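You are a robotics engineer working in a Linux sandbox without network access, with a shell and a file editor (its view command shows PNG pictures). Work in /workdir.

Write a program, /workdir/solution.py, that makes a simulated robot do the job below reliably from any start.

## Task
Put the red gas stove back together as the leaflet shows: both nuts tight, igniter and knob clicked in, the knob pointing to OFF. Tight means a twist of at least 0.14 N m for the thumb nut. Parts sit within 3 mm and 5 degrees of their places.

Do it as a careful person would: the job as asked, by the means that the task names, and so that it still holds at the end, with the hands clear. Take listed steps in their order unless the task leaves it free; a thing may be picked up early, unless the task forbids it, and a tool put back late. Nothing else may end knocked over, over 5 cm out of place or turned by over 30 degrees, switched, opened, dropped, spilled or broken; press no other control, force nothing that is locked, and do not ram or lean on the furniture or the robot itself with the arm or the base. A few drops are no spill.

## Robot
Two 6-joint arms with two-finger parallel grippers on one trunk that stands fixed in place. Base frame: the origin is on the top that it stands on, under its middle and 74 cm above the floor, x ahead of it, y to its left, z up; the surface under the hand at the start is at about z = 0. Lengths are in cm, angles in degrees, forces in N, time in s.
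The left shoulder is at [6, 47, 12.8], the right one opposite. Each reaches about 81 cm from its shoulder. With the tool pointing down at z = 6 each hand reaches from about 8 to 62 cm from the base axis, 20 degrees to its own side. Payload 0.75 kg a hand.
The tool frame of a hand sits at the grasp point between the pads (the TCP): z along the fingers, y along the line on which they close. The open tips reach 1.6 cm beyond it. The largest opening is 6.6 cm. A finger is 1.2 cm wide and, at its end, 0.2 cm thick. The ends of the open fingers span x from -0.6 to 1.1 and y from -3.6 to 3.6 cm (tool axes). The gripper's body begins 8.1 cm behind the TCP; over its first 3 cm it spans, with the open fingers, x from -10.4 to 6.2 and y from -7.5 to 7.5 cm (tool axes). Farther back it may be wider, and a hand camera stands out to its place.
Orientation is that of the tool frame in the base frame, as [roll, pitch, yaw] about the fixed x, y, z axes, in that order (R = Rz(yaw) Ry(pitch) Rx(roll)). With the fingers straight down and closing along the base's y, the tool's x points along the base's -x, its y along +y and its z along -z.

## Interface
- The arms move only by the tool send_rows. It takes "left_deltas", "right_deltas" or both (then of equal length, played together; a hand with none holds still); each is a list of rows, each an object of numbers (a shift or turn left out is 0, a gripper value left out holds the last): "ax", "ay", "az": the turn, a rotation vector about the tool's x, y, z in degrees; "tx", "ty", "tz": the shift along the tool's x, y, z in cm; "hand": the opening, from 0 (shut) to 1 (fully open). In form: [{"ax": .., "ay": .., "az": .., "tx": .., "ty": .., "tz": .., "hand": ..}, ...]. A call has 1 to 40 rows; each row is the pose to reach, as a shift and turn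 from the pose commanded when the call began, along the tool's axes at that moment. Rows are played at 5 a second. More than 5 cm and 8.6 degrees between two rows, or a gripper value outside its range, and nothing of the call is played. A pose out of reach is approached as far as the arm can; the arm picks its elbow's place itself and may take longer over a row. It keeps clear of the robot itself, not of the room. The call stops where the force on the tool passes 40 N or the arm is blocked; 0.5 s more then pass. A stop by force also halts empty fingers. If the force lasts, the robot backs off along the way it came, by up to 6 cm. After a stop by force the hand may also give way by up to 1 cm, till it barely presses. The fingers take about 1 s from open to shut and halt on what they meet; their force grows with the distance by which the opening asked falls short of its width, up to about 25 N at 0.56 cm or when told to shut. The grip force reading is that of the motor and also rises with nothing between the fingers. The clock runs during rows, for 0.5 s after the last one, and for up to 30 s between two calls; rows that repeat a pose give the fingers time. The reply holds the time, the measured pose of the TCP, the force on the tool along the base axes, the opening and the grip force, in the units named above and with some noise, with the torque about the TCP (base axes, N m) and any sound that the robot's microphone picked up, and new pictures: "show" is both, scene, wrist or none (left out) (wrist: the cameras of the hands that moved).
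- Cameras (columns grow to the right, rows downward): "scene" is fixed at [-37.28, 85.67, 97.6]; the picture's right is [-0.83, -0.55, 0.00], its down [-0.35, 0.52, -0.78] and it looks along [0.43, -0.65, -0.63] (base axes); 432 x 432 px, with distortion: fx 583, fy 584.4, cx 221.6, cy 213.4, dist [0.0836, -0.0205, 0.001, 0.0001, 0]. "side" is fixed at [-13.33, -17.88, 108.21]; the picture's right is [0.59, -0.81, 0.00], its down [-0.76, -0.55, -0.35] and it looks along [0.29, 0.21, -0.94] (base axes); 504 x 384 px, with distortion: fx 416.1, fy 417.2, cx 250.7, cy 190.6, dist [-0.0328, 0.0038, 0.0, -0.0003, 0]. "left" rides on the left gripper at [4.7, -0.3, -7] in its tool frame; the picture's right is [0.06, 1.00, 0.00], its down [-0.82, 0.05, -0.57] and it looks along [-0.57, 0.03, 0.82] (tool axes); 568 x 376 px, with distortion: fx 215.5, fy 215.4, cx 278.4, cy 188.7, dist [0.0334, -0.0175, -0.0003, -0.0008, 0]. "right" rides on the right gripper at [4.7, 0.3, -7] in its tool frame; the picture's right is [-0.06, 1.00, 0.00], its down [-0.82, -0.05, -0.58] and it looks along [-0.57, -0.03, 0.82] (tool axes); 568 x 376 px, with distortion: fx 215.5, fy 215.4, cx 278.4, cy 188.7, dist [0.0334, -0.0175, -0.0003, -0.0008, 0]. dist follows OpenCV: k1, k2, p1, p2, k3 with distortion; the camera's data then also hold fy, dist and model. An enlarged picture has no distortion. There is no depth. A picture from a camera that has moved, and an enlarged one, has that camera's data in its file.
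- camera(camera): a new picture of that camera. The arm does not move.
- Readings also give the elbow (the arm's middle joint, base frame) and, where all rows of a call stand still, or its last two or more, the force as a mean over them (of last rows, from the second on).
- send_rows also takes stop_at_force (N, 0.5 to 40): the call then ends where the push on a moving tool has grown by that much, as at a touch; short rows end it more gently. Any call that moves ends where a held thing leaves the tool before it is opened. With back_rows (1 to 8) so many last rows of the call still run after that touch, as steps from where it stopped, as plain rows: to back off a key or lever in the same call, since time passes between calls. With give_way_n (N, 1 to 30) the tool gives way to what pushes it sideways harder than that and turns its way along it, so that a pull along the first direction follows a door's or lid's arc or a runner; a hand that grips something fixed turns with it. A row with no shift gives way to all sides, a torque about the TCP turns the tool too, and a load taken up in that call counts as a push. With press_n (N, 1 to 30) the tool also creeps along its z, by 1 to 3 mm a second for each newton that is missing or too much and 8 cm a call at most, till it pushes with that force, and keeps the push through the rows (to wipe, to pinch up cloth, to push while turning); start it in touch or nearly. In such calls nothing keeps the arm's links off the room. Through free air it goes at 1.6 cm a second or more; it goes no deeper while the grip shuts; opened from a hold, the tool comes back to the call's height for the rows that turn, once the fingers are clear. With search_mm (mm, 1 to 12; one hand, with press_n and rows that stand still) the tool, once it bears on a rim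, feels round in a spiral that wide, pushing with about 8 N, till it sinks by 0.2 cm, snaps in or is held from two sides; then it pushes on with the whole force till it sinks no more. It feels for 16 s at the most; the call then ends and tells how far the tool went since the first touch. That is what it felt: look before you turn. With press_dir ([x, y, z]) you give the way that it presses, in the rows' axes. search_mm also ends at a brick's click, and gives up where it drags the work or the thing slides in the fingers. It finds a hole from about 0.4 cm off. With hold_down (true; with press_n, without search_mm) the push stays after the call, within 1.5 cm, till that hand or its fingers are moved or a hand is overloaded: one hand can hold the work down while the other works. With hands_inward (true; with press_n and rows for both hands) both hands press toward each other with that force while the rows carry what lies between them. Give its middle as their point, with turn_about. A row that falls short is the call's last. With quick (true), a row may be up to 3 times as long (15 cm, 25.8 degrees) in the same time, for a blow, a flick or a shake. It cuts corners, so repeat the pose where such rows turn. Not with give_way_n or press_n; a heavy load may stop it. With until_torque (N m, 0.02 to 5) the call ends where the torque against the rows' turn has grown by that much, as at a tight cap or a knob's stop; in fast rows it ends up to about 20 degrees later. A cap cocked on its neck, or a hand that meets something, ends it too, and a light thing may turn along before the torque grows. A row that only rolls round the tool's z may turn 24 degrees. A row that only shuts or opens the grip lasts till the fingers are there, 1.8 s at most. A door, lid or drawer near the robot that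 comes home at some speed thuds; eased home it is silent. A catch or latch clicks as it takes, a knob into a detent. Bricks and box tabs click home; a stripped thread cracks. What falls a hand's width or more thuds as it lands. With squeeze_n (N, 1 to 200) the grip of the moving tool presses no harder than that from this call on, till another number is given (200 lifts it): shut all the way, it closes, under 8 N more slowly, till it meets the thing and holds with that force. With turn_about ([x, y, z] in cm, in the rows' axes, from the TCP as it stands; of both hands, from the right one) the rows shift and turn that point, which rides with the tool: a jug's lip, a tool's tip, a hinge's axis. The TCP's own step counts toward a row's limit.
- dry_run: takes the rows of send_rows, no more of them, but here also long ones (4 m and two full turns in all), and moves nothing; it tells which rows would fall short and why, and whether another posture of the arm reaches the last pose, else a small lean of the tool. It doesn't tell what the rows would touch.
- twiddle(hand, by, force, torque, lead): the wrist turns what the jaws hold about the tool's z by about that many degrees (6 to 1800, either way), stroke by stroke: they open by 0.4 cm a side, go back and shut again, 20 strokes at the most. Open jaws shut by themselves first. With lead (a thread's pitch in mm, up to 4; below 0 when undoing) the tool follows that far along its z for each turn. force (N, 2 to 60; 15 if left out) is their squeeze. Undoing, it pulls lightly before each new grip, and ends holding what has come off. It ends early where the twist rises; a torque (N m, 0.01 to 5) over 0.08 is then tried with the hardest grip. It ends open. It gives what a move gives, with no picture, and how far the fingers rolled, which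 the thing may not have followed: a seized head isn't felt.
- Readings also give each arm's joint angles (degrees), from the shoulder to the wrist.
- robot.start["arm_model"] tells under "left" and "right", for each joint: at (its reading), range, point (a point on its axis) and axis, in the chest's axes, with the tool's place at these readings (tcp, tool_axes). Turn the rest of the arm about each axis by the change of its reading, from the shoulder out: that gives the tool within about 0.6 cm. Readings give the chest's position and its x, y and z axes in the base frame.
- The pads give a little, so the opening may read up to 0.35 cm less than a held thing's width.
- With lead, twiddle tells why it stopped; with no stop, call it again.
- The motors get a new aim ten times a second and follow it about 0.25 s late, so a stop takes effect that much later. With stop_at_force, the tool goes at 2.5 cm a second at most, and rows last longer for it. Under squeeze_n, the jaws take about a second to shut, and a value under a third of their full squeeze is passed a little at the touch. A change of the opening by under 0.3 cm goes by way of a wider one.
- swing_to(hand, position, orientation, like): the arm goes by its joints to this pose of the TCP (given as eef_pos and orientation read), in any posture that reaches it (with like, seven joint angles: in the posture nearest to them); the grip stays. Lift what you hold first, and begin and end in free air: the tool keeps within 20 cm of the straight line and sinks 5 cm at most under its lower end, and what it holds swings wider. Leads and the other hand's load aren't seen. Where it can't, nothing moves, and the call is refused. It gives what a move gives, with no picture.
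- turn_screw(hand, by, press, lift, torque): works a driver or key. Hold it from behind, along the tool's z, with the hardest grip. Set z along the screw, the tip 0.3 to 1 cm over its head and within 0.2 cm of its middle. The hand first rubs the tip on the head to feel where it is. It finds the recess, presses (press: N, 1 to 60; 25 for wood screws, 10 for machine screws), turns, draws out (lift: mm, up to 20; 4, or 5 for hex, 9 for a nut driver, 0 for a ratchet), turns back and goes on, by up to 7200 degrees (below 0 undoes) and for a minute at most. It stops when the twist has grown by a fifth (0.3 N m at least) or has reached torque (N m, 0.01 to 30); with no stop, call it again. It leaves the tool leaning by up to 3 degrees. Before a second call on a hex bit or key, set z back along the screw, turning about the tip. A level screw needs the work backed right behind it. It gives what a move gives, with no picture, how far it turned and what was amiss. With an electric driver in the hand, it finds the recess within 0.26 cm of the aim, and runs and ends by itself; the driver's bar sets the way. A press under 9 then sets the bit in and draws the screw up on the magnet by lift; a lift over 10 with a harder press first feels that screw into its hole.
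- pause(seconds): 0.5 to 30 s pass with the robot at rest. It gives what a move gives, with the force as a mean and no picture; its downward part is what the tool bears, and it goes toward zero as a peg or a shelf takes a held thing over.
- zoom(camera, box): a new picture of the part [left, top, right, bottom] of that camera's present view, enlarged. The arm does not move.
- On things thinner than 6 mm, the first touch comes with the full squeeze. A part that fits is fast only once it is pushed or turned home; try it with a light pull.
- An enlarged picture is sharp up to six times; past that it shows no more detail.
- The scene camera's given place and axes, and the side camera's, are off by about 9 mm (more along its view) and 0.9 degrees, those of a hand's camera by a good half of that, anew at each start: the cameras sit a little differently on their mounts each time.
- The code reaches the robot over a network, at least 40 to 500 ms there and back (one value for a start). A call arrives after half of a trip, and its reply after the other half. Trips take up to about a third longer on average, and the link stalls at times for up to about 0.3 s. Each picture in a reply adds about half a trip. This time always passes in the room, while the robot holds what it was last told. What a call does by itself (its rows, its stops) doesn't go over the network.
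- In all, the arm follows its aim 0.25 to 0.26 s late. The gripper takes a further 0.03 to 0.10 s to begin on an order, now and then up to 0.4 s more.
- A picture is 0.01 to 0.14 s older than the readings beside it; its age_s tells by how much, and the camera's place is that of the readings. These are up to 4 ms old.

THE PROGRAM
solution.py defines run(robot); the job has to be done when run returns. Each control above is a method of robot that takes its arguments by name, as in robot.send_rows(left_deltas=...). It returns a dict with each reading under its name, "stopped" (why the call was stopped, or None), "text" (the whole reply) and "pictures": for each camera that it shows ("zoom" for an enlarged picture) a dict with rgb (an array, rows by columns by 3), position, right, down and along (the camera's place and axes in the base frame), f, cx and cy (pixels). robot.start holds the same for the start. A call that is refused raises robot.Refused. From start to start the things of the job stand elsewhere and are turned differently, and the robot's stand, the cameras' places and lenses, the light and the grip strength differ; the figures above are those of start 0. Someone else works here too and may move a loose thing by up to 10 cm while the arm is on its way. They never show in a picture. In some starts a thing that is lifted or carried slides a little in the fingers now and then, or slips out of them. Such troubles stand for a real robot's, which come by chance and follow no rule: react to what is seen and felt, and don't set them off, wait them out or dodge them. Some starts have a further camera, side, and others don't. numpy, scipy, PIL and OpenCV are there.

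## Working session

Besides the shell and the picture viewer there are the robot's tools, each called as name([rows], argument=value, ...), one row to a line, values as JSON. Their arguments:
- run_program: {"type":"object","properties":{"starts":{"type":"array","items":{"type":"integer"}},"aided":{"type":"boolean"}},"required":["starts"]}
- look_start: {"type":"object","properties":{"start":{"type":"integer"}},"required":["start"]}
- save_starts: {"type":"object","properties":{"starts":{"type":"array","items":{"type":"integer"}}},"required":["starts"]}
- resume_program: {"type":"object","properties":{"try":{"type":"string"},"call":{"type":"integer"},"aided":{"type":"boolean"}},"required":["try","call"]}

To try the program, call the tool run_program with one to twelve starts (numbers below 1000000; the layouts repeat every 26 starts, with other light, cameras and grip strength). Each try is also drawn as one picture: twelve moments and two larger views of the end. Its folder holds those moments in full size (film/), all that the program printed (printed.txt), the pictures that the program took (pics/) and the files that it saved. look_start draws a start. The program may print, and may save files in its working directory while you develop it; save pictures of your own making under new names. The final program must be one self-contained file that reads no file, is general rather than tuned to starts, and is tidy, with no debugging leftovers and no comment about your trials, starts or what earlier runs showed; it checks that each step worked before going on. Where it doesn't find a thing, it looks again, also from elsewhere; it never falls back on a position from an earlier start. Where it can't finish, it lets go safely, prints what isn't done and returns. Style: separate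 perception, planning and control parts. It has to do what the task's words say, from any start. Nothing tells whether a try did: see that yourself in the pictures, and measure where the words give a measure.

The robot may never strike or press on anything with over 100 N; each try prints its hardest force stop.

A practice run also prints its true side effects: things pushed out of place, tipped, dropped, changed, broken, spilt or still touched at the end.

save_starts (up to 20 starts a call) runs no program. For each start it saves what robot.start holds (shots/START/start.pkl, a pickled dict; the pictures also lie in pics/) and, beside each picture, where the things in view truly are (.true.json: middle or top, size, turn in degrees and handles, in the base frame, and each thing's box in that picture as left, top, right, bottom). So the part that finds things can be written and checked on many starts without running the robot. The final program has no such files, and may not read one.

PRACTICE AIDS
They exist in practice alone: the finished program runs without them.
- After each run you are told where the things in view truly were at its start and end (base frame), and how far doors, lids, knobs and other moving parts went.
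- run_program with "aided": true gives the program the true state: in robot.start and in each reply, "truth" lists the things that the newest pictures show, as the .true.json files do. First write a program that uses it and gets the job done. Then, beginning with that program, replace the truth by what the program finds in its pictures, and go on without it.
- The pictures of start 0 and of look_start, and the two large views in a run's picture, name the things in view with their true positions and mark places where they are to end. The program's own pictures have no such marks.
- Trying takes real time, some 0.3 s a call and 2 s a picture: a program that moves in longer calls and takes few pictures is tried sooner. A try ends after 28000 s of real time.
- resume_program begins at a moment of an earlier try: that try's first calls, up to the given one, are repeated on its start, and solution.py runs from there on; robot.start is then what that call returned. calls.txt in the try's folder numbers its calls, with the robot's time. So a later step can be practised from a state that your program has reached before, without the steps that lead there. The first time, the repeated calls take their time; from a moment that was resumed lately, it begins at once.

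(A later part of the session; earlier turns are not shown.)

```bash
cd /workdir && cat src/00_head.py src/45_sight.py
```

```text
"""Reassembles the red gas stove with two arms, in the order of its leaflet.

Lengths are in cm, angles in degrees, poses are 4 x 4 matrices in the base frame.
"""
import itertools
from contextlib import suppress
from dataclasses import dataclass, field, replace
from functools import lru_cache
from operator import itemgetter

import cv2
import numpy as np
from scipy.ndimage import center_of_mass
from scipy.optimize import least_squares
from scipy.spatial import ConvexHull
from scipy.spatial.transform import Rotation


class Trouble(Exception):
    """A step did not go as it should."""


class Bump(Trouble):
    """A motion ended because the hand met something."""


class DeadEnd(Exception):
    """The job cannot go on."""


# ======================================================================================
# Geometry
# ======================================================================================

UP = np.array([0.0, 0.0, 1.0])


def unit(v):
    v = np.asarray(v, float)
    return v / np.maximum(np.linalg.norm(v, axis=-1, keepdims=True), 1e-12)


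def wrap(angle, period=360.0):
    return (angle + period / 2) % period - period / 2


def rotation(vector):
    return cv2.Rodrigues(np.radians(np.asarray(vector, float)))[0]


def rotation_vector(matrix):
    return np.degrees(Rotation.from_matrix(matrix[:3, :3]).as_rotvec())


def pose(position=(0, 0, 0), axes=np.eye(3)):
    result = np.eye(4)
    result[:3, :3], result[:3, 3] = axes, position
    return result


def shift(x=0.0, y=0.0, z=0.0):
    return pose((x, y, z))


def turn(x=0.0, y=0.0, z=0.0):
    return pose(axes=rotation((x, y, z)))


def raised(frame, height):
    return shift(z=height) @ frame


def swung(frame, point, vector):
    """The frame turned about a point by a rotation vector."""
    return pose(point, rotation(vector)) @ pose(-point) @ frame


def hand_pose(position, azimuth=0.0, lean=0.0):
    """The tool pointing down, its camera looking along azimuth; a lean points the fingers that way too."""
    return pose(position) @ turn(z=azimuth) @ turn(y=180 - lean)


def inverse(frame):
    return pose(-frame[:3, :3].T @ frame[:3, 3], frame[:3, :3].T)


def apply(frame, points):
    return np.asarray(points, float) @ frame[:3, :3].T + frame[:3, 3]


def from_vector(vector):
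    return pose(vector[:3], rotation(vector[3:]))


def to_vector(frame):
    return np.r_[frame[:3, 3], rotation_vector(frame)]


def heading(vector):
    return np.degrees(np.arctan2(vector[1], vector[0]))


def yaw_of(frame):
    return heading(frame[:3, 0])


def tilt_of(frame):
    return np.degrees(np.arccos(np.clip(frame[2, 2], -1, 1)))


def distance(a, b):
    return float(np.linalg.norm(np.asarray(a, float) - b))


def level_distance(a, b):
    return float(np.hypot(a[0] - b[0], a[1] - b[1]))


def crossing(origins, directions):
    """The point nearest to all these lines."""
    across = [np.eye(3) - np.outer(direction, direction) for direction in directions]
    return np.linalg.lstsq(sum(across), sum(part @ origin for part, origin in zip(across, origins)), rcond=None)[0]


def blend(a, b, share):
    """The pose that share of the way from a to b."""
    return pose(a[:3, 3] + share * (b[:3, 3] - a[:3, 3]),
                a[:3, :3] @ rotation(share * rotation_vector(inverse(a) @ b)))


def levelled(frame):
    """The frame stood upright."""
    return swung(frame, frame[:3, 3], unit(np.cross(frame[:3, 2], UP)) * tilt_of(frame))


def slid(start, end):
    """The frame start, brought as near to end as shifts and turns about the vertical take it."""
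    return pose(end[:3, 3], rotation(UP * rotation_vector(end[:3, :3] @ start[:3, :3].T)) @ start[:3, :3])


def angle_between(a, b):
    return float(np.linalg.norm(rotation_vector(inverse(a) @ b)))




# ======================================================================================
# Perception: keeping the scene up to date
# ======================================================================================

TABLE_TOP = (28, 0), (44, 72)  # middle and half size of where things may be


class Sight:
    """Finds things in views and keeps their poses in step with what the views show."""

    def __init__(self, scene):
        self.scene = scene
        self.refuted = []  # (kind, pose) of what a closer look did not bear out

    def whole(self, thing):
        """The solids of a thing with all that rides on it, and the other bodies."""
        riders = [other for other in self.scene.things if other.rides_on(thing)]
        solids = thing.kind.solids + [solid.moved(inverse(thing.frame) @ rider.frame)
                                      for rider in riders for solid in rider.kind.solids]
        return solids, self.scene.obstacles(thing, *riders)

    def levels(self, views, thing, middle, half):
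        """Yields (chart, height, paints) for the table and, for a thing that may tumble, the ledges on it."""
        yield Chart(views, self.whole(thing)[1], middle, half, 1.0 if thing.kind.size > 30 else 0.5), 0.0, ['table']
        for owner in self.scene.things if thing.kind.lying else ():
            reach = owner.kind.size / 2
            if owner.kind.ledge and (np.abs(owner.middle[:2] - middle) < np.add(half, reach)).all():
                family = [other for other in self.scene.things if other.root is owner.root]
                chart = Chart(views, self.scene.obstacles(thing, *family), owner.middle[:2], (reach, reach), 0.5)
                height, paint = owner.kind.ledge
                yield chart, owner.frame[2, 3] + height, ['floor' if owner.root.kind is CASE else 'table', paint]

    def yaws(self, thing, period):
        """The turns worth trying: the leaflet faces the robot, and the stove, once found, is not turned round."""
        if thing.kind is LEAFLET:
            return -10, 0, 10
        if thing.kind is CASE and thing in self.scene.things:
            return yaw_of(thing.frame) + np.arange(-40, 41, 10)
        return np.arange(0, period or 1, 10 if thing.kind.size > 5 else 30)

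    def rivals(self, views, thing, middle, half):
        """(quality, pose) of the likeliest places of a thing on this part of the table, the best first."""
        kind, (solids, others), found = thing.kind, self.whole(thing), []
        rests = [np.eye(4)] if kind.stands else kind.lying
        for (chart, height, paints), rest in itertools.product(self.levels(views, thing, middle, half), rests):
            period = kind.period if kind.stands else 360
            for place in chart.candidates(solids, raised(rest, height), self.yaws(thing, period), period, 4, paints):
                if self.credit(kind, place, others):
                    quality, frame = verify(views, solids, place, others, 16 if kind.size > 30 else 6)
                    frame = slid(place, raised(frame, place[2, 3] - frame[2, 3]))
                    allowance = (1.5 if kind is NUT else 1.0) * (0.9 if height else 1.0)
                    found.append((quality * allowance * self.credit(kind, frame, others), frame))
        return sorted(found, key=itemgetter(0), reverse=True)

    def credit(self, kind, frame, others):
        """How credible a place is: not in the air or in something else, and hardly where the thing was missed."""
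        middle, foot = apply(frame, kind.middle), apply(frame, kind.skin)[:, 2].min()
        room = min(0.6, 0.8 * (middle[2] - foot))
        if kind.size < 30 and (least_gap(middle[None], others, room) < room
                               or least_gap(np.array([[*middle[:2], foot - 0.1]]), others, 0.1) > 0):
            return 0.0
        return 0.5 ** sum(other is kind and distance(apply(place, kind.middle), middle) < 1.5
                          for other, place in self.refuted)

    def search(self, views, thing, middle=TABLE_TOP[0], half=TABLE_TOP[1], least=0.28):
        """Looks for a thing on the table; tells whether it is there."""
        for quality, frame in self.rivals(views, thing, middle, half)[:1]:
            if quality >= least:
                thing.put(frame)
                return True
        return False

    def relocate(self, views, thing, middle, half):
        """Looks for a thing in its holder and on the table; gives what is still missing, it or its holder, or None."""
        missing = thing.root
        if (thing is not missing or missing.kind is CASE) and self.track_root(views[-1], missing):
            if thing is missing or self.track_astray(views[-2:], thing):
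                return None
            missing = thing
        return None if self.search(views, missing, middle, np.full(2, half + missing.kind.size), 0.33) else missing

    def fit(self, views, thing, pivot, spread, moves=(np.eye(4),), reach=10.0):
        """Fits a thing from these changes of its pose; they and the spread are given along the axes of the pivot."""
        solids, others = self.whole(thing)
        start = thing.frame
        starts = [pivot @ move @ inverse(pivot) @ start for move in moves]
        if thing.kind is NUT and all(view.enlarged for view in views):
            solids, starts = KNURLED, [frame @ turn(z=angle) for frame in starts for angle in (0, 4, 8)]
        fit = best_fit(views, solids, starts, spread, others, reach, pivot=inverse(start) @ pivot)
        if not thing.kind.period:
            fit.frame = fit.frame @ turn(z=-rotation_vector(inverse(start) @ fit.frame)[2])
        return fit

    def track(self, view, thing, across, height, tilt, yaw, least=0.4, step=0.0, reach=10.0):
        """Moves a resting thing to where the view shows it, given these doubts; tells whether it is there."""
        moves, pivot = around(np.eye(4), step)[:9 if step else 1], pose(apply(thing.frame, thing.kind.middle * UP))
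        fit = self.fit([view], thing, pivot, (across, across, height, tilt, tilt, yaw), moves, reach)
        if fit.support < least or fit.points < 12:
            return False
        thing.put(fit.frame if thing.kind is CASE else slid(thing.frame, fit.frame), thing.holder)
        return True

    def track_root(self, view, thing):
        """Corrects the pose of a thing that is on the table; tells whether it is there."""
        if thing.kind is not CASE:
            return self.track(view, thing, 0.6, 0.15, 0.3, 8, step=0.6, least=0.38 if thing.kind is NUT else 0.5)
        before = thing.local
        thing.put(levelled(before))
        found = self.track(view, thing, 0.4, 0.2, 0.5, 1, reach=12, step=0.5, least=0.45)
        if not found:
            thing.put(before)
        return found

    def track_rider(self, view, thing):
        """Corrects the pose of a thing that rests on another; tells whether it is there."""
        return self.track(view, thing, 0.1, 0.1, 0.3, 2, reach=4)

    def track_astray(self, views, thing):
        """Looks for a thing that may have come to rest beside or askew in its seat; tells whether it is there."""
        moves = [raised(move, height) for height in (0.2, 1.0) for move in around(np.eye(4), 0.7)]
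        if thing.kind is PRONG:
            moves += [shift(z=1) @ turn(y=pitch) for pitch in (-20, 20, 45)]
        pivot = thing.frame @ shift(z=thing.kind.middle[2])
        fit = self.fit(views, thing, pivot, (0.5, 0.5, 0.4, 8, 8, 8), moves, views[-1].focal[0] / 25)
        if fit.support < 0.5 or fit.points < 12:
            return False
        thing.put(fit.frame, thing.holder)
        return True

    def track_held(self, view, thing):
        """Corrects the pose of a thing in the hand, where it can slide and turn between the pads.

        A prong is seen edge on, which shows too little for a wide search.
        """
        pivot = thing.holder.frame @ pose(thing.grip.pad)
        fit = self.fit([view], thing, pivot, (0.1, 0.06, 0.1, 1.0, 2.0, 2.0))
        for step, pitch, reach in ((0.3, 8, 16), (0.6, 15, 30)):
            if fit.support < 0.5 and thing.kind is not PRONG:
                moves = [shift(x * step, 0, z * step) for x in (0, -1, 1) for z in (0, 1.4, -1)]
                wide = self.fit([view], thing, pivot, (step, 0.06, step, 1.5, pitch, 2.0), moves, reach)
                fit = wide if wide.support > fit.support + 0.08 else fit
        if fit.support >= 0.3:
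            thing.put(fit.frame, thing.holder)
        return fit.support >= 0.3

    def misfit(self, views, thing):
        """How far, across the lines of sight, and by how many degrees a resting thing is seen to be from its pose."""
        reach = max(view.focal[0] for view in views) / 40 + 4
        fit = self.fit(views, thing, pose(thing.middle), (0.25, 0.25, 0.25, 3, 3, 3), reach=reach)
        if fit.support < 0.4:
            return np.inf, np.inf
        sightlines = unit([thing.middle - view.frame[:3, 3] for view in views])
        offsets = np.cross(apply(fit.frame, thing.kind.middle) - thing.middle, sightlines)
        return np.linalg.norm(offsets, axis=1).max(), angle_between(fit.frame, thing.frame)

    def read_pointer(self, view, knob):
        """Turns the knob's pose by half a turn if its white mark is at the other end."""
        marks = [[(end * x, 0, 2.8) for x in np.linspace(0.5, 1.3, 9)] for end in (1, -1)]
        ahead, behind = view.colours(view.project(apply(knob.frame, marks))).mean((1, 2))
        if behind > ahead:
            knob.local = knob.local @ turn(z=180)

    def read_nut(self, top, side, nut):
        """Finds out where and how a loose nut rests, from enlarged views; tells whether it is there."""
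        rays = [view.rays(brass_spot(view, nut.middle, 1.6)) for view in (top, side)]
        place = crossing([view.frame[:3, 3] for view in (top, side)], rays)
        likeness, rated = nut_likeness(top, place) + nut_likeness(side, place), []
        for number in (0, 1, 2 + likeness[2:].argmax()):
            start = pose(place - apply(NUT_RESTS[number], KNURL)) @ NUT_RESTS[number]
            fit = fit_pose([top, side], NUT.solids, start, (0.3, 0.3, 0.3, 6, 6, 6), self.scene.obstacles(nut),
                           top.focal[0] / 40, inverse(start) @ pose(place))
            rated.append((fit.support + likeness[number], slid(start, fit.frame)))
        quality, frame = max(rated, key=itemgetter(0))
        if quality > 1.55:
            nut.put(frame)
        return quality > 1.55
```

```bash
cd /workdir && cat src/20_models.py; cat exp/harness.py exp/aid.py exp/watch.py exp/j2.py
```

```text
# ======================================================================================
# Models of the hand, the stove and its parts; each part's origin is under its middle
# ======================================================================================

FULL_OPENING = 6.6
TIPS = np.array([0.3, 0.0, 1.6])  # between the fingers' ends, in the tool's frame
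PAD = np.array([0.3, 0.0, 1.1])   # where things are held


def finger_section(opening, side, z, x, y):
    return [(TIPS[0] + a, side * (opening / 2 + b), z) for a in x for b in y]


def finger_solids(opening):
    """Both fingers in the tool's frame."""
    solids = []
    for side in (-1, 1):
        end = finger_section(opening, side, TIPS[2], (-0.5, 0.5), (0.0, 0.17))
        middle = finger_section(opening, side, -2.5, (-1.93, 1.29), (0.39, 1.94))
        root = (finger_section(opening, side, -4.3, (-2.6, 1.65), (0.55, 2.7))
                + finger_section(opening, side, -5.4, (-3.0, 2.6), (0.6, 2.8))
                + finger_section(opening, side, -8.0, (-3.0, 2.6), (0.6, 2.8)))
        solids += [Block(end + middle, 'finger'), Block(middle + root, 'finger', traced=False)]
    return solids


def grid(x, y, z, step):
    """Points that fill a box."""
    return np.array(list(itertools.product(*(np.linspace(a, b, int((b - a) / step) + 2) for a, b in (x, y, z)))))


@lru_cache
def finger_points(opening):
    """Points on the fingers, in the tool's frame."""
    points = []
    for z in np.r_[np.linspace(TIPS[2], -2.5, 11), np.linspace(-3.4, -8, 6)]:
        back, front, inner, outer = (np.interp(-z, (-TIPS[2], 2.5, 4.3, 5.4), row) for row in (
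            (-0.5, -1.93, -2.6, -3.0), (0.5, 1.29, 1.65, 2.6), (0.0, 0.39, 0.55, 0.6), (0.17, 1.94, 2.7, 2.8)))
        for side in (-1, 1):
            points += finger_section(opening, side, z, np.linspace(back, front, 5), (inner, outer))
    return np.array(points)


HAND_POINTS = np.concatenate([grid((-10.4, 6.2), (-3.5, 3.5), (-12, -8.1), 2.5), grid((3.2, 6.2), (-2, 2), (-7, -6), 2),
                              grid((-3.5, 3.5), (-7.5, 7.5), (-12, -8.1), 2.5), grid((-3, 3), (-3, 3), (-22, -14), 3)])


def robot_solids(shoulders):
    """The pole in the middle and the arms' stands."""
    solids = [Lathe([(0, 0), (5.3, 0), (5.3, 5), (4, 12), (3, 60), (0, 60)], 'finger')]
    for x, y, _ in shoulders:
        solids += [Lathe([(0, 0), (10.8, 0), (10.8, 1.2), (6.5, 1.2), (6.5, 16), (0, 16)], 'finger', (x, y)),
                   box((x - 21, x), (y - 5.5, y + 5.5), (0, 6), 'finger')]
    return solids


def hole(radius, z, at=(0, 0)):
    return Lathe([(radius, z + 0.01), (0, z + 0.01)], 'unknown', at=at)


# The stove's origin is under the burner, x points to the gas canister and -y to the word OFF.
FOOT, FLOOR, BRACKET, SOCKET_TOP, LEDGE, RIM, SHAFT_TOP = 1.51, 1.79, 2.59, 3.91, 5.95, 6.55, 7.7
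STUDS = (0.0, -5.8), (0.0, 5.8)
SOCKET, SHAFT = (4.0, 0.0), (14.87, -7.25)
STUD_TOP = 3.53


def case_solids():
    well, walls = 9.45, (FOOT, RIM)
    arch = [(14.8 + 4.7 * np.cos(a), 4.27 + 4.23 * np.sin(a)) for a in np.linspace(0, np.pi, 17)]
    solids = [box((-well, well), (-well, well), (FOOT, FLOOR), 'floor'),
              box((-1.58, 1.58), (-7.6, 7.6), (BRACKET - 0.2, BRACKET), 'steel'),
              box((10.12, 19.54), (-11.3, -4.51), (FOOT, RIM - 0.03), 'black', bevel=0.2),
              slab([(10.1, FOOT), (19.5, FOOT), *arch], (-4.34, 11.27), 'red', traced=False),
              Lathe([(0.75, FLOOR), (0.75, SOCKET_TOP), (0.345, SOCKET_TOP), (0.345, 2.5), (0, 2.5)], 'black', SOCKET),
              Lathe([(0.39, BRACKET), (0.39, 3.15), (0.27, 3.45), (0, 3.45)], 'brass'),
              Lathe([(0.29, RIM), (0.29, SHAFT_TOP - 0.15), (0.2, SHAFT_TOP), (0, SHAFT_TOP)], 'brass', SHAFT)]
    for side, stud in zip((-1, 1), STUDS):
        solids += [box((-10.12, 10.12), (side * well, side * 11.3), walls, 'red', bevel=0.1),
                   box((side * well, side * 10.12), (-well, well), walls, 'red', bevel=0.1),
                   Lathe([(0.285, BRACKET), (0.285, STUD_TOP - 0.15), (0.2, STUD_TOP), (0, STUD_TOP)], 'steel', stud),
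                   *(box((end * 7.04, end * well), (side * 7.04, side * well), (LEDGE - 0.1, LEDGE), 'steel')
                     for end in (-1, 1))]
    return solids


def body_solids():
    return [box((-1.39, 1.39), (-7.2, 7.2), (0, 0.26), 'cast'), *(hole(0.39, 0.26, stud) for stud in STUDS),
            Lathe([(1.33, 0.26), (1.33, 3.72), (2.8, 3.72), (2.8, 4.8), (2.27, 4.8), (2.27, 4.04),
                   (0.9, 4.04), (0.9, 0.4), (0, 0.4)], 'cast')]


SLOTS = [turn(z=45 + 90 * n) @ shift(10.02) @ turn(z=180) for n in range(4)]
PLATE_TOP, SLOT_TOP = 0.25, 1.47


def plate_solids():
    solids = [box((-9.25, 9.25), (-9.25, 9.25), (0, PLATE_TOP), 'steel', bore=5.3),
              Lathe([(5.19, 0), (5.5, 0), (5.5, PLATE_TOP), (5.5, 2.0), (5.19, 2.0), (5.19, 0)], 'steel')]
    for slot in SLOTS:
        solids += [box((-1.43, 1.43), (-0.5, 0.5), (PLATE_TOP, SLOT_TOP), 'steel', slot),
                   box((-1.24, 1.24), (-0.29, 0.29), (SLOT_TOP, SLOT_TOP + 0.01), 'unknown', slot)]
    return solids


def ring_solids():
    return [Lathe([(1.62, 0), (2.2, 0), (2.2, 0.6), (2.75, 0.6), (2.9, 1.7), (1.62, 1.7), (1.62, 0)], 'brass')]


def cap_solids():
    return [Lathe([(0, 0), (1.55, 0), (1.55, 0.95), (2.8, 0.95), (2.8, 1.26), (0, 1.6)], 'black')]


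def knob_solids():
    """The pointer lies along +x."""
    return [rod(1.8, (0, 1.18), 'black'), box((-1.71, 1.71), (-0.55, 0.55), (0.9, 2.8), 'black', bevel=0.2),
            box((0.2, 1.47), (-0.16, 0.16), (2.8, 2.81), 'white')]


def nut_solids():
    return [Lathe([(0.33, 0), (0.73, 0), (0.73, 0.35), (1.06, 0.6), (1.06, 1.52), (0.33, 1.6), (0.33, 0)], 'brass'),
            hole(0.33, 1.6), Lathe([(0, -0.01), (0.33, -0.01)], 'unknown')]


def knurled_solids():
    """The nut with its thirty teeth, as an enlarged picture shows it."""
    teeth = [(*radius * rotation((angle + end) * UP)[:2, 0], z) for end in (0, 180) for z in (0.53, 1.53)
             for radius, angle in ((1.015, -6), (1.107, 0), (1.015, 6))]
    return [*(Block(apply(turn(z=angle), teeth), 'unknown') for angle in range(0, 180, 12)),
            rod(0.73, (0, 0.53), 'brass'), Lathe([(0.9, 1.53), (0.4, 1.6), (0, 1.6)], 'brass', traced=False),
            *nut_solids()[1:]]


def igniter_solids():
    return [Lathe([(0, 0), (0.3, 0), (0.3, 1.05), (0, 1.05)], 'unknown', traced=False),
            Lathe([(0, 1.05), (0.6, 1.05), (0.6, 3.78), (0.4, 4.2), (0, 4.2)], 'white'), rod(0.11, (4.2, 5.5), 'cast')]


def prong_solids():
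    """The origin is under the tab and the long arm lies along +x."""
    sides = (-0.15, 0.15)
    return [slab([(-1.1, 0), (1.1, 0), (1.1, 1.9), (-1.1, 1.9)], sides, 'black'),
            slab([(-1.1, 1.83), (1.1, 1.83), (2.0, 3.24), (2.0, 4.3), (-2.0, 4.3), (-2.0, 3.01)], sides, 'black'),
            slab([(1.99, 3.24), (6.0, 3.74), (6.0, 4.3), (1.99, 4.3)], sides, 'black')]


HOLDER_DEPTH = 1.07
IGNITER_IN_BOARD = shift(z=0.8)
PRONGS_IN_RACK = [shift(y=y, z=1.2) for y in (-6, -2, 2, 6)]


def board_solids():
    """The origin is under the igniter's holder."""
    return [box((-14.5, 2.5), (-2.2, 2.2), (0, 0.55), 'wood'), rod(1.1, (0.55, 1.86), 'wood')]


def rack_solids():
    return [box((-2.5, 4.5), (-8, 8), (0, 1.12), 'wood'),
            *(box((-1.63, 1.63), (-0.68, 0.68), (-0.08, 1.15), 'wood', seat) for seat in PRONGS_IN_RACK)]


def leaflet_solids():
    """The origin is at the middle of its foot; it leans toward +x."""
    return [slab([(0, 0), (0.4, 0), (13.6, 26.3), (13.2, 26.5)], (-21, 21), 'white')]


@dataclass
class Grip:
    """A way to hold a thing."""

    tool: np.ndarray    # in the thing's frame
    pad: np.ndarray     # the point of the tool that is at the thing
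    width: float        # between the pads when they hold it
    gape: float         # opening of the fingers round it
    short: float = 0.0  # how far above its seat the thing has to be let go


def grips(point, width, gape, headings=(0, 180), leans=range(-40, 41, 8), pad=PAD):
    """The grips across a point of a thing, with the hand at these headings and leans."""
    return [Grip(hand_pose(point, azimuth, lean) @ pose(np.negative(pad)), np.array(pad), width, gape)
            for azimuth in headings for lean in leans]


def tab_grips():
    """The grips on a prong that lies flat: the corners of the leaning fingers pinch the edges of its tab."""
    found = []
    for side, lean in itertools.product((-1, 1), (-50, -45, -40, 40, 45, 50)):
        tips = (0, side * (0.5 * np.cos(np.radians(lean)) - 0.08), 1.15)
        found.append(Grip(hand_pose(tips, -90 * side * np.sign(lean), lean) @ pose(-TIPS), TIPS, 2.12, 3.0, 0.5))
    return found


@dataclass(eq=False)
class Kind:
    """A kind of thing, the ways to hold it and the ways in which it rests on the table."""

    name: str
    solids: list
    period: float = 360.0  # the turn after which it looks the same; 0 for a round thing
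    grips: list = ()
    stands: bool = True    # whether it stays upright on the table
    lying: tuple = ()      # its poses when it has fallen over
    slack: float = 0.0     # from what tilt it drops back into such a pose
    ledge: tuple = ()      # height and paint of a level face on which small things may rest

    def __post_init__(self):
        self.skin = np.concatenate([solid.skin(1.0) for solid in self.solids])
        self.middle = (self.skin.min(0) + self.skin.max(0)) / 2
        self.size = 2 * np.linalg.norm(self.skin - self.middle, axis=1).max()
        self.turns = [turn(z=angle) for angle in np.arange(0, 360, self.period or 15)]


CASE = Kind('stove', case_solids(), ledge=(FLOOR, 'floor'))
LEAFLET = Kind('leaflet', leaflet_solids())
BOARD = Kind('parts board', board_solids(), ledge=(0.55, 'wood'))
RACK = Kind('prong rack', rack_solids(), ledge=(1.12, 'wood'))
IGNITER = Kind('igniter', igniter_solids(), 0, grips((0, 0, 2.35), 1.1, 3.2, (0,), range(-64, 65, 8), (0.3, 0, 1.35)),
               stands=False, lying=(shift(x=-2.6, z=0.6) @ turn(y=90),))
BODY = Kind('burner body', body_solids(), 180, grips((0, 0, 4.1), 5.56, FULL_OPENING, range(0, 180, 15)),
            ledge=(0.26, 'cast'))
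NUT = Kind('thumb nut', nut_solids(), 0, grips((0, 0, 1.0), 2.08, 3.4, (0,), range(-176, 181, 8), (0, 0, 1.1)),
           lying=(shift(x=-0.8, z=1.06) @ turn(y=90),), slack=20)
NUT_RESTS = [np.eye(4), turn(y=180),  # upright, on its head, on its side, and tipped onto its collar
             *(turn(z=yaw) @ turn(y=tilt) for tilt in (90, 56) for yaw in range(0, 360, 15))]
KNURL = np.array([0.0, 0.0, 1.0])  # the middle of the nut's rim
KNURLED = knurled_solids()
PLATE = Kind('drip plate', plate_solids(), 90,
             [grip for angle in range(-30, 31, 15)
              for grip in grips(rotation(angle * UP) @ (5.35, 0, 1.15), 0.26, 2.2, (angle + 90, angle - 90))],
             ledge=(PLATE_TOP, 'steel'))
RING = Kind('flame ring', ring_solids(), 0, grips((0, 0, 1.15), 5.7, FULL_OPENING, (0,)))
CAP = Kind('burner cap', cap_solids(), 0, grips((0, 0, 1.05), 5.48, FULL_OPENING, (0,)))
PRONG = Kind('pan prong', prong_solids(), 360, grips((0.3, 0, 2.8), 0.2, 2.0) + tab_grips(), stands=False,
             lying=tuple(shift(-2, side * 2.15, 0.15) @ turn(x=side * 90) for side in (-1, 1)))
KNOB = Kind('stove knob', knob_solids(), 360, grips((0, 0, 2.0), 1.05, 3.0))


class Thing:
    """A thing and its pose, given in the frame of what holds it: another thing, a hand or, if None, the table."""

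    def __init__(self, kind, local, holder=None, home=None):
        self.kind, self.local, self.holder = kind, local, holder
        self.home = home  # the seat in which it last rested well
        self.grip = None  # how it is or was last held

    @property
    def frame(self):
        return self.local if self.holder is None else self.holder.frame @ self.local

    @property
    def middle(self):
        return apply(self.frame, self.kind.middle)

    @property
    def skin(self):
        return apply(self.frame, self.kind.skin)

    @property
    def root(self):
        """The thing at the bottom of the stack."""
        return self.holder.root if isinstance(self.holder, Thing) else self

    def put(self, frame, holder=None):
        self.local = from_vector(to_vector(frame if holder is None else inverse(holder.frame) @ frame))
        self.holder = holder

    def rides_on(self, other):
        return self.holder is other or (isinstance(self.holder, Thing) and self.holder.rides_on(other))


@dataclass
class Seat:
    """A place for a thing, in the frame of its holder."""

    holder: Thing
    local: np.ndarray
    depth: float = 0.0          # how far the thing sinks after it first meets the holder
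    peck: tuple = (0.09, 0.09)  # how far beside the seat to aim when it does not sink
    play: float = 5.5           # how far it may be askew there
    thread: float = 0.0         # how far it is then screwed down
    clicks: bool = False

    @property
    def frame(self):
        return self.local if self.holder is None else self.holder.frame @ self.local


class Scene:
    """What is known to be on the table."""

    def __init__(self, shoulders):
        self.robot = (robot_solids(shoulders), np.eye(4))
        self.things = []

    def all(self, kind):
        return [thing for thing in self.things if thing.kind is kind]

    def one(self, kind):
        return next(iter(self.all(kind)), None)

    def bodies(self, *left_out):
        return [(thing.kind.solids, thing.frame) for thing in self.things if thing not in left_out]

    def obstacles(self, *left_out):
        return [*self.bodies(*left_out), self.robot]


# ---- development harness ----
import pickle, time, base64, zlib
np.set_printoptions(precision=2, suppress=True, linewidth=200)
class Logged:
    def __init__(s, robot):
        s._r = robot; s.start = robot.start; s.Refused = robot.Refused; s.log = []; s.tag = ''; s.n = 0; s.state = {}
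    def __getattr__(s, name):
        def call(**k):
            r = getattr(s._r, name)(**k); s.n += 1
            s.state.update({a: b for a, b in r.items() if a not in ('pictures', 'truth', 'text')})
            s.log.append(dict(name=name, tag=s.tag, args=k, r=r, state=dict(s.state)))
            return r
        return call
    def save(s): pickle.dump(s.log, open('log.pkl', 'wb'))
def down(p, az=0, tilt=0): return pose(p) @ turn(z=az) @ turn(y=180 - tilt)
def dump(name, fit, scale=1):
    for k, t in enumerate(fit.traces):
        im = t.view.rgb.copy(); uv = t.view.project(apply(fit.frame, t.points)); w = t.match(fit.frame, 1.5)[1]
        for p, q in zip(uv, w): cv2.circle(im, tuple(int(round(c * 16)) for c in p), 12, (0, 255, 0) if q > .15 else (255, 0, 255), -1, cv2.LINE_AA, 4)
        cv2.imwrite(f'fit_{name}_{k}.png', im[:, :, ::-1])
NAMES={'red stove case':CASE,'burner body':BODY,'drip plate':PLATE,'flame ring':RING,'burner cap':CAP,'pan prong':PRONG,'igniter':IGNITER,'stove knob':KNOB,'thumb nut':NUT,'prong rack':RACK,'parts board':BOARD,'leaflet':LEAFLET}
def true_frame(t):
    k=NAMES[t['name']];F=shift(*t['centre'][:2])@turn(z=t['yaw'])
    if k is CASE: return F@shift(-4.7)
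    if k is LEAFLET: return F@turn(z=90)@shift(-9.65)
    if k is BOARD: return F@shift(6)
    if k is RACK: return F@turn(z=90)@shift(-1)
    if k is KNOB: return F@turn(z=-90)
    if k is PRONG: return F@turn(z=180)@shift(-2,0,1.2)
    if k is IGNITER: return F@shift(z=.8)
    if k is NUT and t['tilt']>45: return F@NUT.lying[0]
    if k is NUT: return raised(F,t['centre'][2]-.8)
    return F


# ---- development watch: logs fits, compares with truth ----
import sys, traceback
LOG=open('dev.txt','w');CUR={};NF=[0];FITS=[]
def log(*a): print('%4d %5.0f'%(CUR['R'].n,CUR['R'].state.get('time_s',0)),*a,file=LOG,flush=True)
def v2s(v): return '['+' '.join('%.2f'%x for x in v[:3])+'|'+' '.join('%.1f'%x for x in v[3:])+']'
def short(t): return t.kind.name.split()[-1]
def keep(name,fit,thing,start,others):
    for k,t in enumerate(fit.traces):
        NF[0]+=1
        im=t.view.rgb.copy(); uv=t.view.project(apply(fit.frame,t.points)); w=t.match(fit.frame,1.5)[1]
        for p,q in zip(uv,w): cv2.circle(im,tuple(int(round(c*16)) for c in p),12,(0,255,0) if q>.15 else (255,0,255),-1,cv2.LINE_AA,4)
        cv2.imwrite(f'fit_{NF[0]:03d}_{name}.jpg',im[:,:,::-1],[1,92])
        keep_view(name,t.view,thing,start,fit.frame,fit.support)
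    return NF[0]
def keep_view(name,v,thing,start,frame,support):
    FITS.append(dict(n=NF[0],name=name,call=CUR['R'].n,rgb=v.rgb,focal=v.focal,centre=v.centre,lens=v.lens,frame=v.frame,table=v.table,truth=true_one(thing),stove=TR.get('stove'),fingers=[(distance(f[0].corners[:4].mean(0),f[2].corners[:4].mean(0))-.17,T) for f,T in v.fingers],start=start,fit=frame,support=support,things=[(o.kind.name,o.frame,o is thing,o.rides_on(thing)) for o in CUR['F'].scene.things]))
_fit=Sight.fit
def fit_(s,views,thing,*a,**k):
    st=thing.frame;f=_fit(s,views,thing,*a,**k);n=keep(short(thing)+'_held'*isinstance(thing.holder,Arm),f,thing,st,None)
    log('  fit',n,short(thing),'x%d'%len(views) if len(views)>1 else '','%.2f/%d'%(f.support,f.points),v2s(np.r_[f.frame[:3,3]-st[:3,3],rotation_vector(f.frame[:3,:3]@st[:3,:3].T)]),'z %.2f'%(f.frame[2,3]-(thing.root.frame[2,3] if thing.root is not thing else 0)));return f
Sight.fit=fit_
_th=Sight.track_held
def th_(s,view,thing,*a,**k):
    l0=thing.local.copy();ok=_th(s,view,thing,*a,**k);p=apply(inverse(l0),thing.grip.pad)
    log('  held',short(thing),ok,v2s(np.r_[apply(thing.local,p)-thing.grip.pad,rotation_vector(thing.local[:3,:3]@l0[:3,:3].T)]));return ok
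Sight.track_held=th_
_rn=Sight.read_nut
def rn_(s,whole,close,nut):
    st=nut.frame;r=_rn(s,whole,close,nut)
    for nm,v in (('nuttop',whole),('nutside',close)):
        NF[0]+=1;keep_view(nm,v,nut,st,nut.frame,0);cv2.imwrite(f'fit_{NF[0]:03d}_{nm}.jpg',v.rgb[:,:,::-1],[1,92])
    log('  read_nut',NF[0],r,'tilt %.0f->%.0f'%(tilt_of(st),tilt_of(nut.frame)),'moved',(nut.middle-apply(st,NUT.middle)).round(2),'turned %.0f'%angle_between(st,nut.frame),'TRUE',true_rel(nut));return r
Sight.read_nut=rn_
_riv=Sight.rivals
def riv_(s,views,thing,*a,**k):
    r=_riv(s,views,thing,*a,**k);log('  rivals',short(thing),len(views),' '.join('%.2f(%.0f,%.0f,%.1f,y%.0f,t%.0f)'%(q,*f[:3,3],yaw_of(f),tilt_of(f)) for q,f in r[:3]));return r
Sight.rivals=riv_
def watch(cls,name,before=None,after=None):
    old=getattr(cls,name)
    def new(s,*a,**k):
        if before: log(name,before(s,*a,**k))
        r=old(s,*a,**k)
        if after: log('  '+name,after(s,r,*a,**k))
        return r
    setattr(cls,name,new)
def e2s(a,goal,pt): return '[%.2f %.2f %.2f]'%tuple(a.error(goal,pt))
def snd(a): return ' '.join(l for l in a.reply['text'].splitlines() if l.startswith('heard'))
def lean_of(T): return 180-tilt_of(T)
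def where(seat): return short(seat.holder) if seat.holder else 'table %s t%.0f'%(seat.frame[:2,3].round(0),tilt_of(seat.frame))
watch(Fitter,'reach_for',lambda s,t,m:f'{short(t)} {m.arm.side} lean {lean_of(m.source@m.grip.tool):.0f} cost {m.cost:.1f} to {where(m.seat)}',lambda s,r,t,m:f'{r}')
watch(Fitter,'lift',None,lambda s,r,t:f'{short(t)} width {s.arm.opening}')
watch(Fitter,'put',lambda s,t,seat:f'{short(t)} {t.holder.side} to {where(seat)}',lambda s,r,t,seat:f'{s.arm.sounds[-2:]} lean {lean_of(s.arm.frame):.0f}')
watch(Fitter,'release',None,lambda s,r,t,seat,*a:f'{short(t)} {r} {v2s(to_vector(inverse(seat.frame)@t.frame))} TRUE {true_rel(t)}')
TR={}
def true_one(t):
    T=[x for e in CUR['R'].log[-4:] for x in e['r'].get('truth') or ()];st=[x for x in T if x['name']=='red stove case']
    if st: TR['stove']=true_frame(st[-1])
    c=[x for x in T if NAMES.get(x['name']) is t.kind]
    if not c or 'stove' not in TR: return None
    mine=apply(inverse(CUR['F'].scene.one(CASE).frame),t.middle);return min(c[::-1],key=lambda x:distance(apply(inverse(TR['stove']),x['centre']),mine))
def true_rel(t):
    x=true_one(t)
    if x is None: return '-'
    S=inverse(CUR['F'].scene.one(CASE).frame)
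    return '%s foot %.1f yaw %.0f tilt %s (mine %s y%.0f t%.0f)'%(apply(inverse(TR['stove']),x['centre']).round(1),x['foot_top_z'][0],wrap(x['yaw']-yaw_of(TR['stove'])),x['tilt'],apply(S,t.middle).round(1),yaw_of(S@t.frame),tilt_of(t.frame))
watch(Sight,'misfit',None,lambda s,r,v,t:'%s %.2f %.1f'%(short(t),*r))
watch(Fitter,'empty_hand',lambda s,t:f'{short(t)} TRUE {true_rel(t)}',lambda s,r,t:r)
watch(Fitter,'hunt',lambda s,t:short(t))
TW=[]
_roll=Arm.roll
def roll_(s,angle,*a,**k):
    r=_roll(s,angle,*a,**k)
    if 'until_torque' in k: TW.append('%.2f%s'%(s.reply[s.side+'_wrist_torque'][2],'!'*r)+('(w%.2f)'%s.opening)*(not s.holds(NUT.grips[0])))
    return r
Arm.roll=roll_
def tw_(*a):
    t=' '.join(TW);TW.clear();return t
watch(Fitter,'screw_down',None,tw_)
_note=Arm.note
def note_(s,r):
    _note(s,r)
    if 'R' in CUR and r.get('stopped') and 'torque grew' not in r['stopped'] or 'heard' in r['text'] or 'out of reach' in r['text']: log('  !!',s.side,r.get('stopped'),extra_text(r)[:200],'w',s.opening,'at',s.frame[:3,3].round(1))
Arm.note=note_
def ti_(s,m): Exception.__init__(s,m);log('TROUBLE',type(s).__name__,m,tw_())
Trouble.__init__=ti_
watch(Fitter,'look_round',lambda s,t:short(t))
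watch(Fitter,'calibrate',None,lambda s,r,a,st:f'{a.side} off {a.offsets.round(1)} {v2s(to_vector(r))}')
watch(Arm,'settle',None,lambda s,r,g,p,*a,**k:e2s(s,g,p))
watch(Arm,'land',None,lambda s,r,g,p,*a,**k:e2s(s,g,p)+snd(s))
watch(Arm,'sink',None,lambda s,r,g,p:e2s(s,g,p)+snd(s)+str(s.reply[s.side+'_ft_force']))
watch(Arm,'press',None,lambda s,r,f,p:f'{f} z {apply(s.frame,p)[2]:.2f} {snd(s)}')
_sp=spot_stove
def spot_stove(view,guess):
    f=_sp(view,guess);log('  spot %.2f'%f.support,v2s(to_vector(inverse(guess)@f.frame)));return f
def extra_text(r): return ' | '.join(l for l in r['text'].splitlines() if not l.startswith(('left_','right_','chest','time_s')) and 'joints allow' not in l)
def finish(R):
    for e in R.log:
        for p in (e['r'].get('pictures') or {}).values():
            if not e['tag'].startswith('keep'): p.pop('rgb',None) if e['r'] is not R.start else None
    R.save();pickle.dump(FITS,open('fits.pkl','wb'))
def check_truth(F,R):
    T={}
    for r in [R.start]+[e['r'] for e in R.log]:
        for t in r.get('truth') or (): T[(t['name'],round(t['centre'][0]),round(t['centre'][1]))]=t
    T=[(NAMES[t['name']],true_frame(t)) for t in T.values() if t['name'] in NAMES]
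    st=[f for k,f in T if k is CASE]
    if not st: return
    fix=F.scene.one(CASE).frame@inverse(st[0]);txt='stove '+v2s(to_vector(inverse(st[0])@F.scene.one(CASE).frame))
    for t in F.scene.things:
        if t.holder is None and t.kind is not CASE:
            c=[fix@f for k,f in T if k is t.kind]
            if not c: continue
            f=min(c,key=lambda f:distance(f[:2,3],t.frame[:2,3]));d=distance(f[:2,3],t.frame[:2,3]);a=wrap(yaw_of(f)-yaw_of(t.frame),t.kind.period or 1e-3)
            txt+=f' {short(t)} {d:.1f}/{a:.0f}'
            if d>2.5 or abs(a)>15 and t.kind is not KNOB: txt+='!!';print('WRONG',short(t))
    log(txt)
_run=run
_fi=Fitter.__init__
def fi_(s,r): CUR['F']=s;_fi(s,r)
Fitter.__init__=fi_
_fp=Fitter.find_parts
def fp_(s): _fp(s);check_truth(s,CUR['R']);CUR['R'].tag=''
Fitter.find_parts=fp_
for n in ('look_round','hunt'):
    def mk(old):
        def new(s,*a):
            R=CUR['R'];R.tag='keep_'+old.__name__
            try:
                R.camera(camera='scene');return old(s,*a)
            finally: R.tag=''
        return new
    setattr(Fitter,n,mk(getattr(Fitter,n)))
def run(robot):
    R=Logged(robot);CUR['R']=R;R.tag='keep'
    try: _run(R)
    except Exception as e:
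        log(traceback.format_exc());print('FAILED',repr(e))
    finally: finish(R)
```

```bash
cd /workdir && sed -n 236,275p runs/022_start183/dev.txt | cut -c1-220; cat dev/m.py dev/w.sh dev/ed.py
```

```text
 283   747   fit 80 stove  0.71/445 [-0.02 -0.03 0.03|0.1 0.1 -0.2] z 0.21
 284   754   fit 81 stove  0.70/353 [0.03 -0.16 -0.20|0.0 0.4 -0.3] z 0.01
 285   754   fit 83 plate x2 0.71/987 [0.07 0.06 0.28|-0.4 -0.5 0.1] z 6.23
 285   754   misfit plate 0.24 0.6
 285   754   release plate True [0.00 0.00 -0.00|-0.0 0.0 90.3] TRUE [-0. -0.  7.] foot 6.0 yaw 0 tilt 0 (mine [0.  0.  6.9] y90 t0)
 285   754 reach_for ring left lean 32 cost 6.1 to body
 286   776   fit 84 ring  0.43/143 [0.06 -0.05 0.09|-0.0 0.0 -0.0] z 0.09
 287   776 look_round ring
 289   785   rivals ring 2 0.29(10,26,0.0,y-0,t0) 0.01(10,30,0.0,y-0,t0) 0.01(7,27,0.0,y0,t0)
 291   794   rivals ring 4 0.27(10,26,0.0,y-0,t0) 0.01(7,28,0.0,y-0,t0) 0.01(7,23,0.0,y-0,t0)
 292   794 hunt ring
 298   814   rivals ring 6 0.34(10,26,0.0,y-0,t0) 0.01(7,23,0.0,y-0,t0) 0.01(12,22,0.0,y0,t0)
 298   814   reach_for False
 298   814 reach_for ring left lean 32 cost 6.1 to body
 299   831   fit 85 ring  0.44/142 [0.06 0.06 0.10|-0.0 0.0 0.0] z 0.10
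 300   831 look_round ring
 302   841   rivals ring 2 0.14(10,26,0.0,y-0,t0) 0.01(15,28,0.0,y0,t0) 0.01(6,27,0.0,y0,t0)
 304   850   rivals ring 4 0.14(10,26,0.0,y-0,t0) 0.01(14,23,0.0,y-0,t0) 0.01(14,28,0.0,y-0,t0)
 305   850 hunt ring
 311   870   rivals ring 6 0.18(10,26,0.0,y-0,t0) 0.01(8,22,0.0,y0,t0) 0.01(10,22,0.0,y-0,t0)
 318   890   rivals ring 12 0.18(10,26,0.0,y-0,t0) 0.01(10,22,0.0,y-0,t0) 0.01(8,24,0.0,y-0,t0)
 323   910   rivals ring 16 0.15(10,26,0.0,y-0,t0) 0.01(6,24,0.0,y-0,t0) 0.01(14,28,0.0,y0,t0)
 328   930   rivals ring 20 0.15(10,26,0.0,y-0,t0) 0.01(6,24,0.0,y-0,t0) 0.01(14,28,0.0,y0,t0)
 328   930   rivals ring 20 0.15(10,26,0.0,y-0,t0) 0.01(6,24,0.0,y-0,t0) 0.01(14,28,0.0,y0,t0)
 328   930   reach_for False
 328   930 reach_for ring left lean 32 cost 6.1 to body
 330   966   fit 86 ring  0.43/140 [0.01 0.00 0.08|-0.1 0.0 0.0] z 0.08
 331   966 look_round ring
 333   976   rivals ring 2 0.07(10,26,0.0,y-0,t0) 0.02(10,30,0.0,y-0,t0) 0.01(7,23,0.0,y-0,t0)
 335   985   rivals ring 4 0.07(10,26,0.0,y-0,t0) 0.02(14,24,0.0,y-0,t0) 0.01(14,27,0.0,y-0,t0)
 336   985 hunt ring
 342  1006   rivals ring 6 0.09(10,26,0.0,y-0,t0) 0.01(8,22,0.0,y-0,t0) 0.01(12,22,0.0,y0,t0)
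 349  1026   rivals ring 12 0.09(10,26,0.0,y-0,t0) 0.01(9,21,0.0,y0,t0) 0.01(9,24,0.0,y0,t0)
 354  1047   rivals ring 16 0.08(10,26,0.0,y-0,t0) 0.01(6,24,0.0,y-0,t0) 0.01(6,27,0.0,y0,t0)
 359  1067   rivals ring 20 0.08(10,26,0.0,y-0,t0) 0.01(6,24,0.0,y-0,t0) 0.01(6,27,0.0,y0,t0)
 359  1067   rivals ring 20 0.08(10,26,0.0,y-0,t0) 0.01(6,24,0.0,y-0,t0) 0.01(6,27,0.0,y0,t0)
import sys,glob,cv2,numpy as np
# m.py RUN n n n [RUN n n ...]  -> view/a.png
run=None;ims=[];cols=3;size=(568,376)
for a in sys.argv[1:]:
    if a.startswith('c='): cols=int(a[2:]);size=(1704//cols,1128//cols);continue
    if 'start' in a: run=glob.glob('/workdir/runs/*'+a)[0];continue
    f=glob.glob(run+'/fit_%03d_*.jpg'%int(a))[0];im=cv2.resize(cv2.imread(f),size,interpolation=cv2.INTER_CUBIC);cv2.putText(im,f.split('start')[1][:-4],(3,14),0,.5,(255,0,255),1);ims.append(im)
while len(ims)%cols: ims.append(np.zeros_like(ims[0]))
cv2.imwrite('/workdir/view/a.png',np.vstack([np.hstack(ims[i:i+cols]) for i in range(0,len(ims),cols)]))
#!/bin/bash
# w.sh RUN FROM TO [exclude-regex] : lines of dev.txt between two calls
awk -v a=$2 -v b=$3 '$1+0>=a && $1+0<=b' /workdir/runs/*$1/dev.txt | grep -v "${4:-NOTHING}" | cut -c1-${W:-170}
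def sub(f,a,b):
    f='/workdir/'+f;s=open(f).read(); assert s.count(a)==1,(f,s.count(a),a); open(f,'w').write(s.replace(a,b))
def between(f,a,b,new):
    """replace from the start of a up to (not including) b; b=None: to the end"""
    f='/workdir/'+f;s=open(f).read(); assert s.count(a)==1,(f,s.count(a),a); i=s.index(a); j=len(s) if b is None else s.index(b,i+1); open(f,'w').write(s[:i]+new+s[j:])
```

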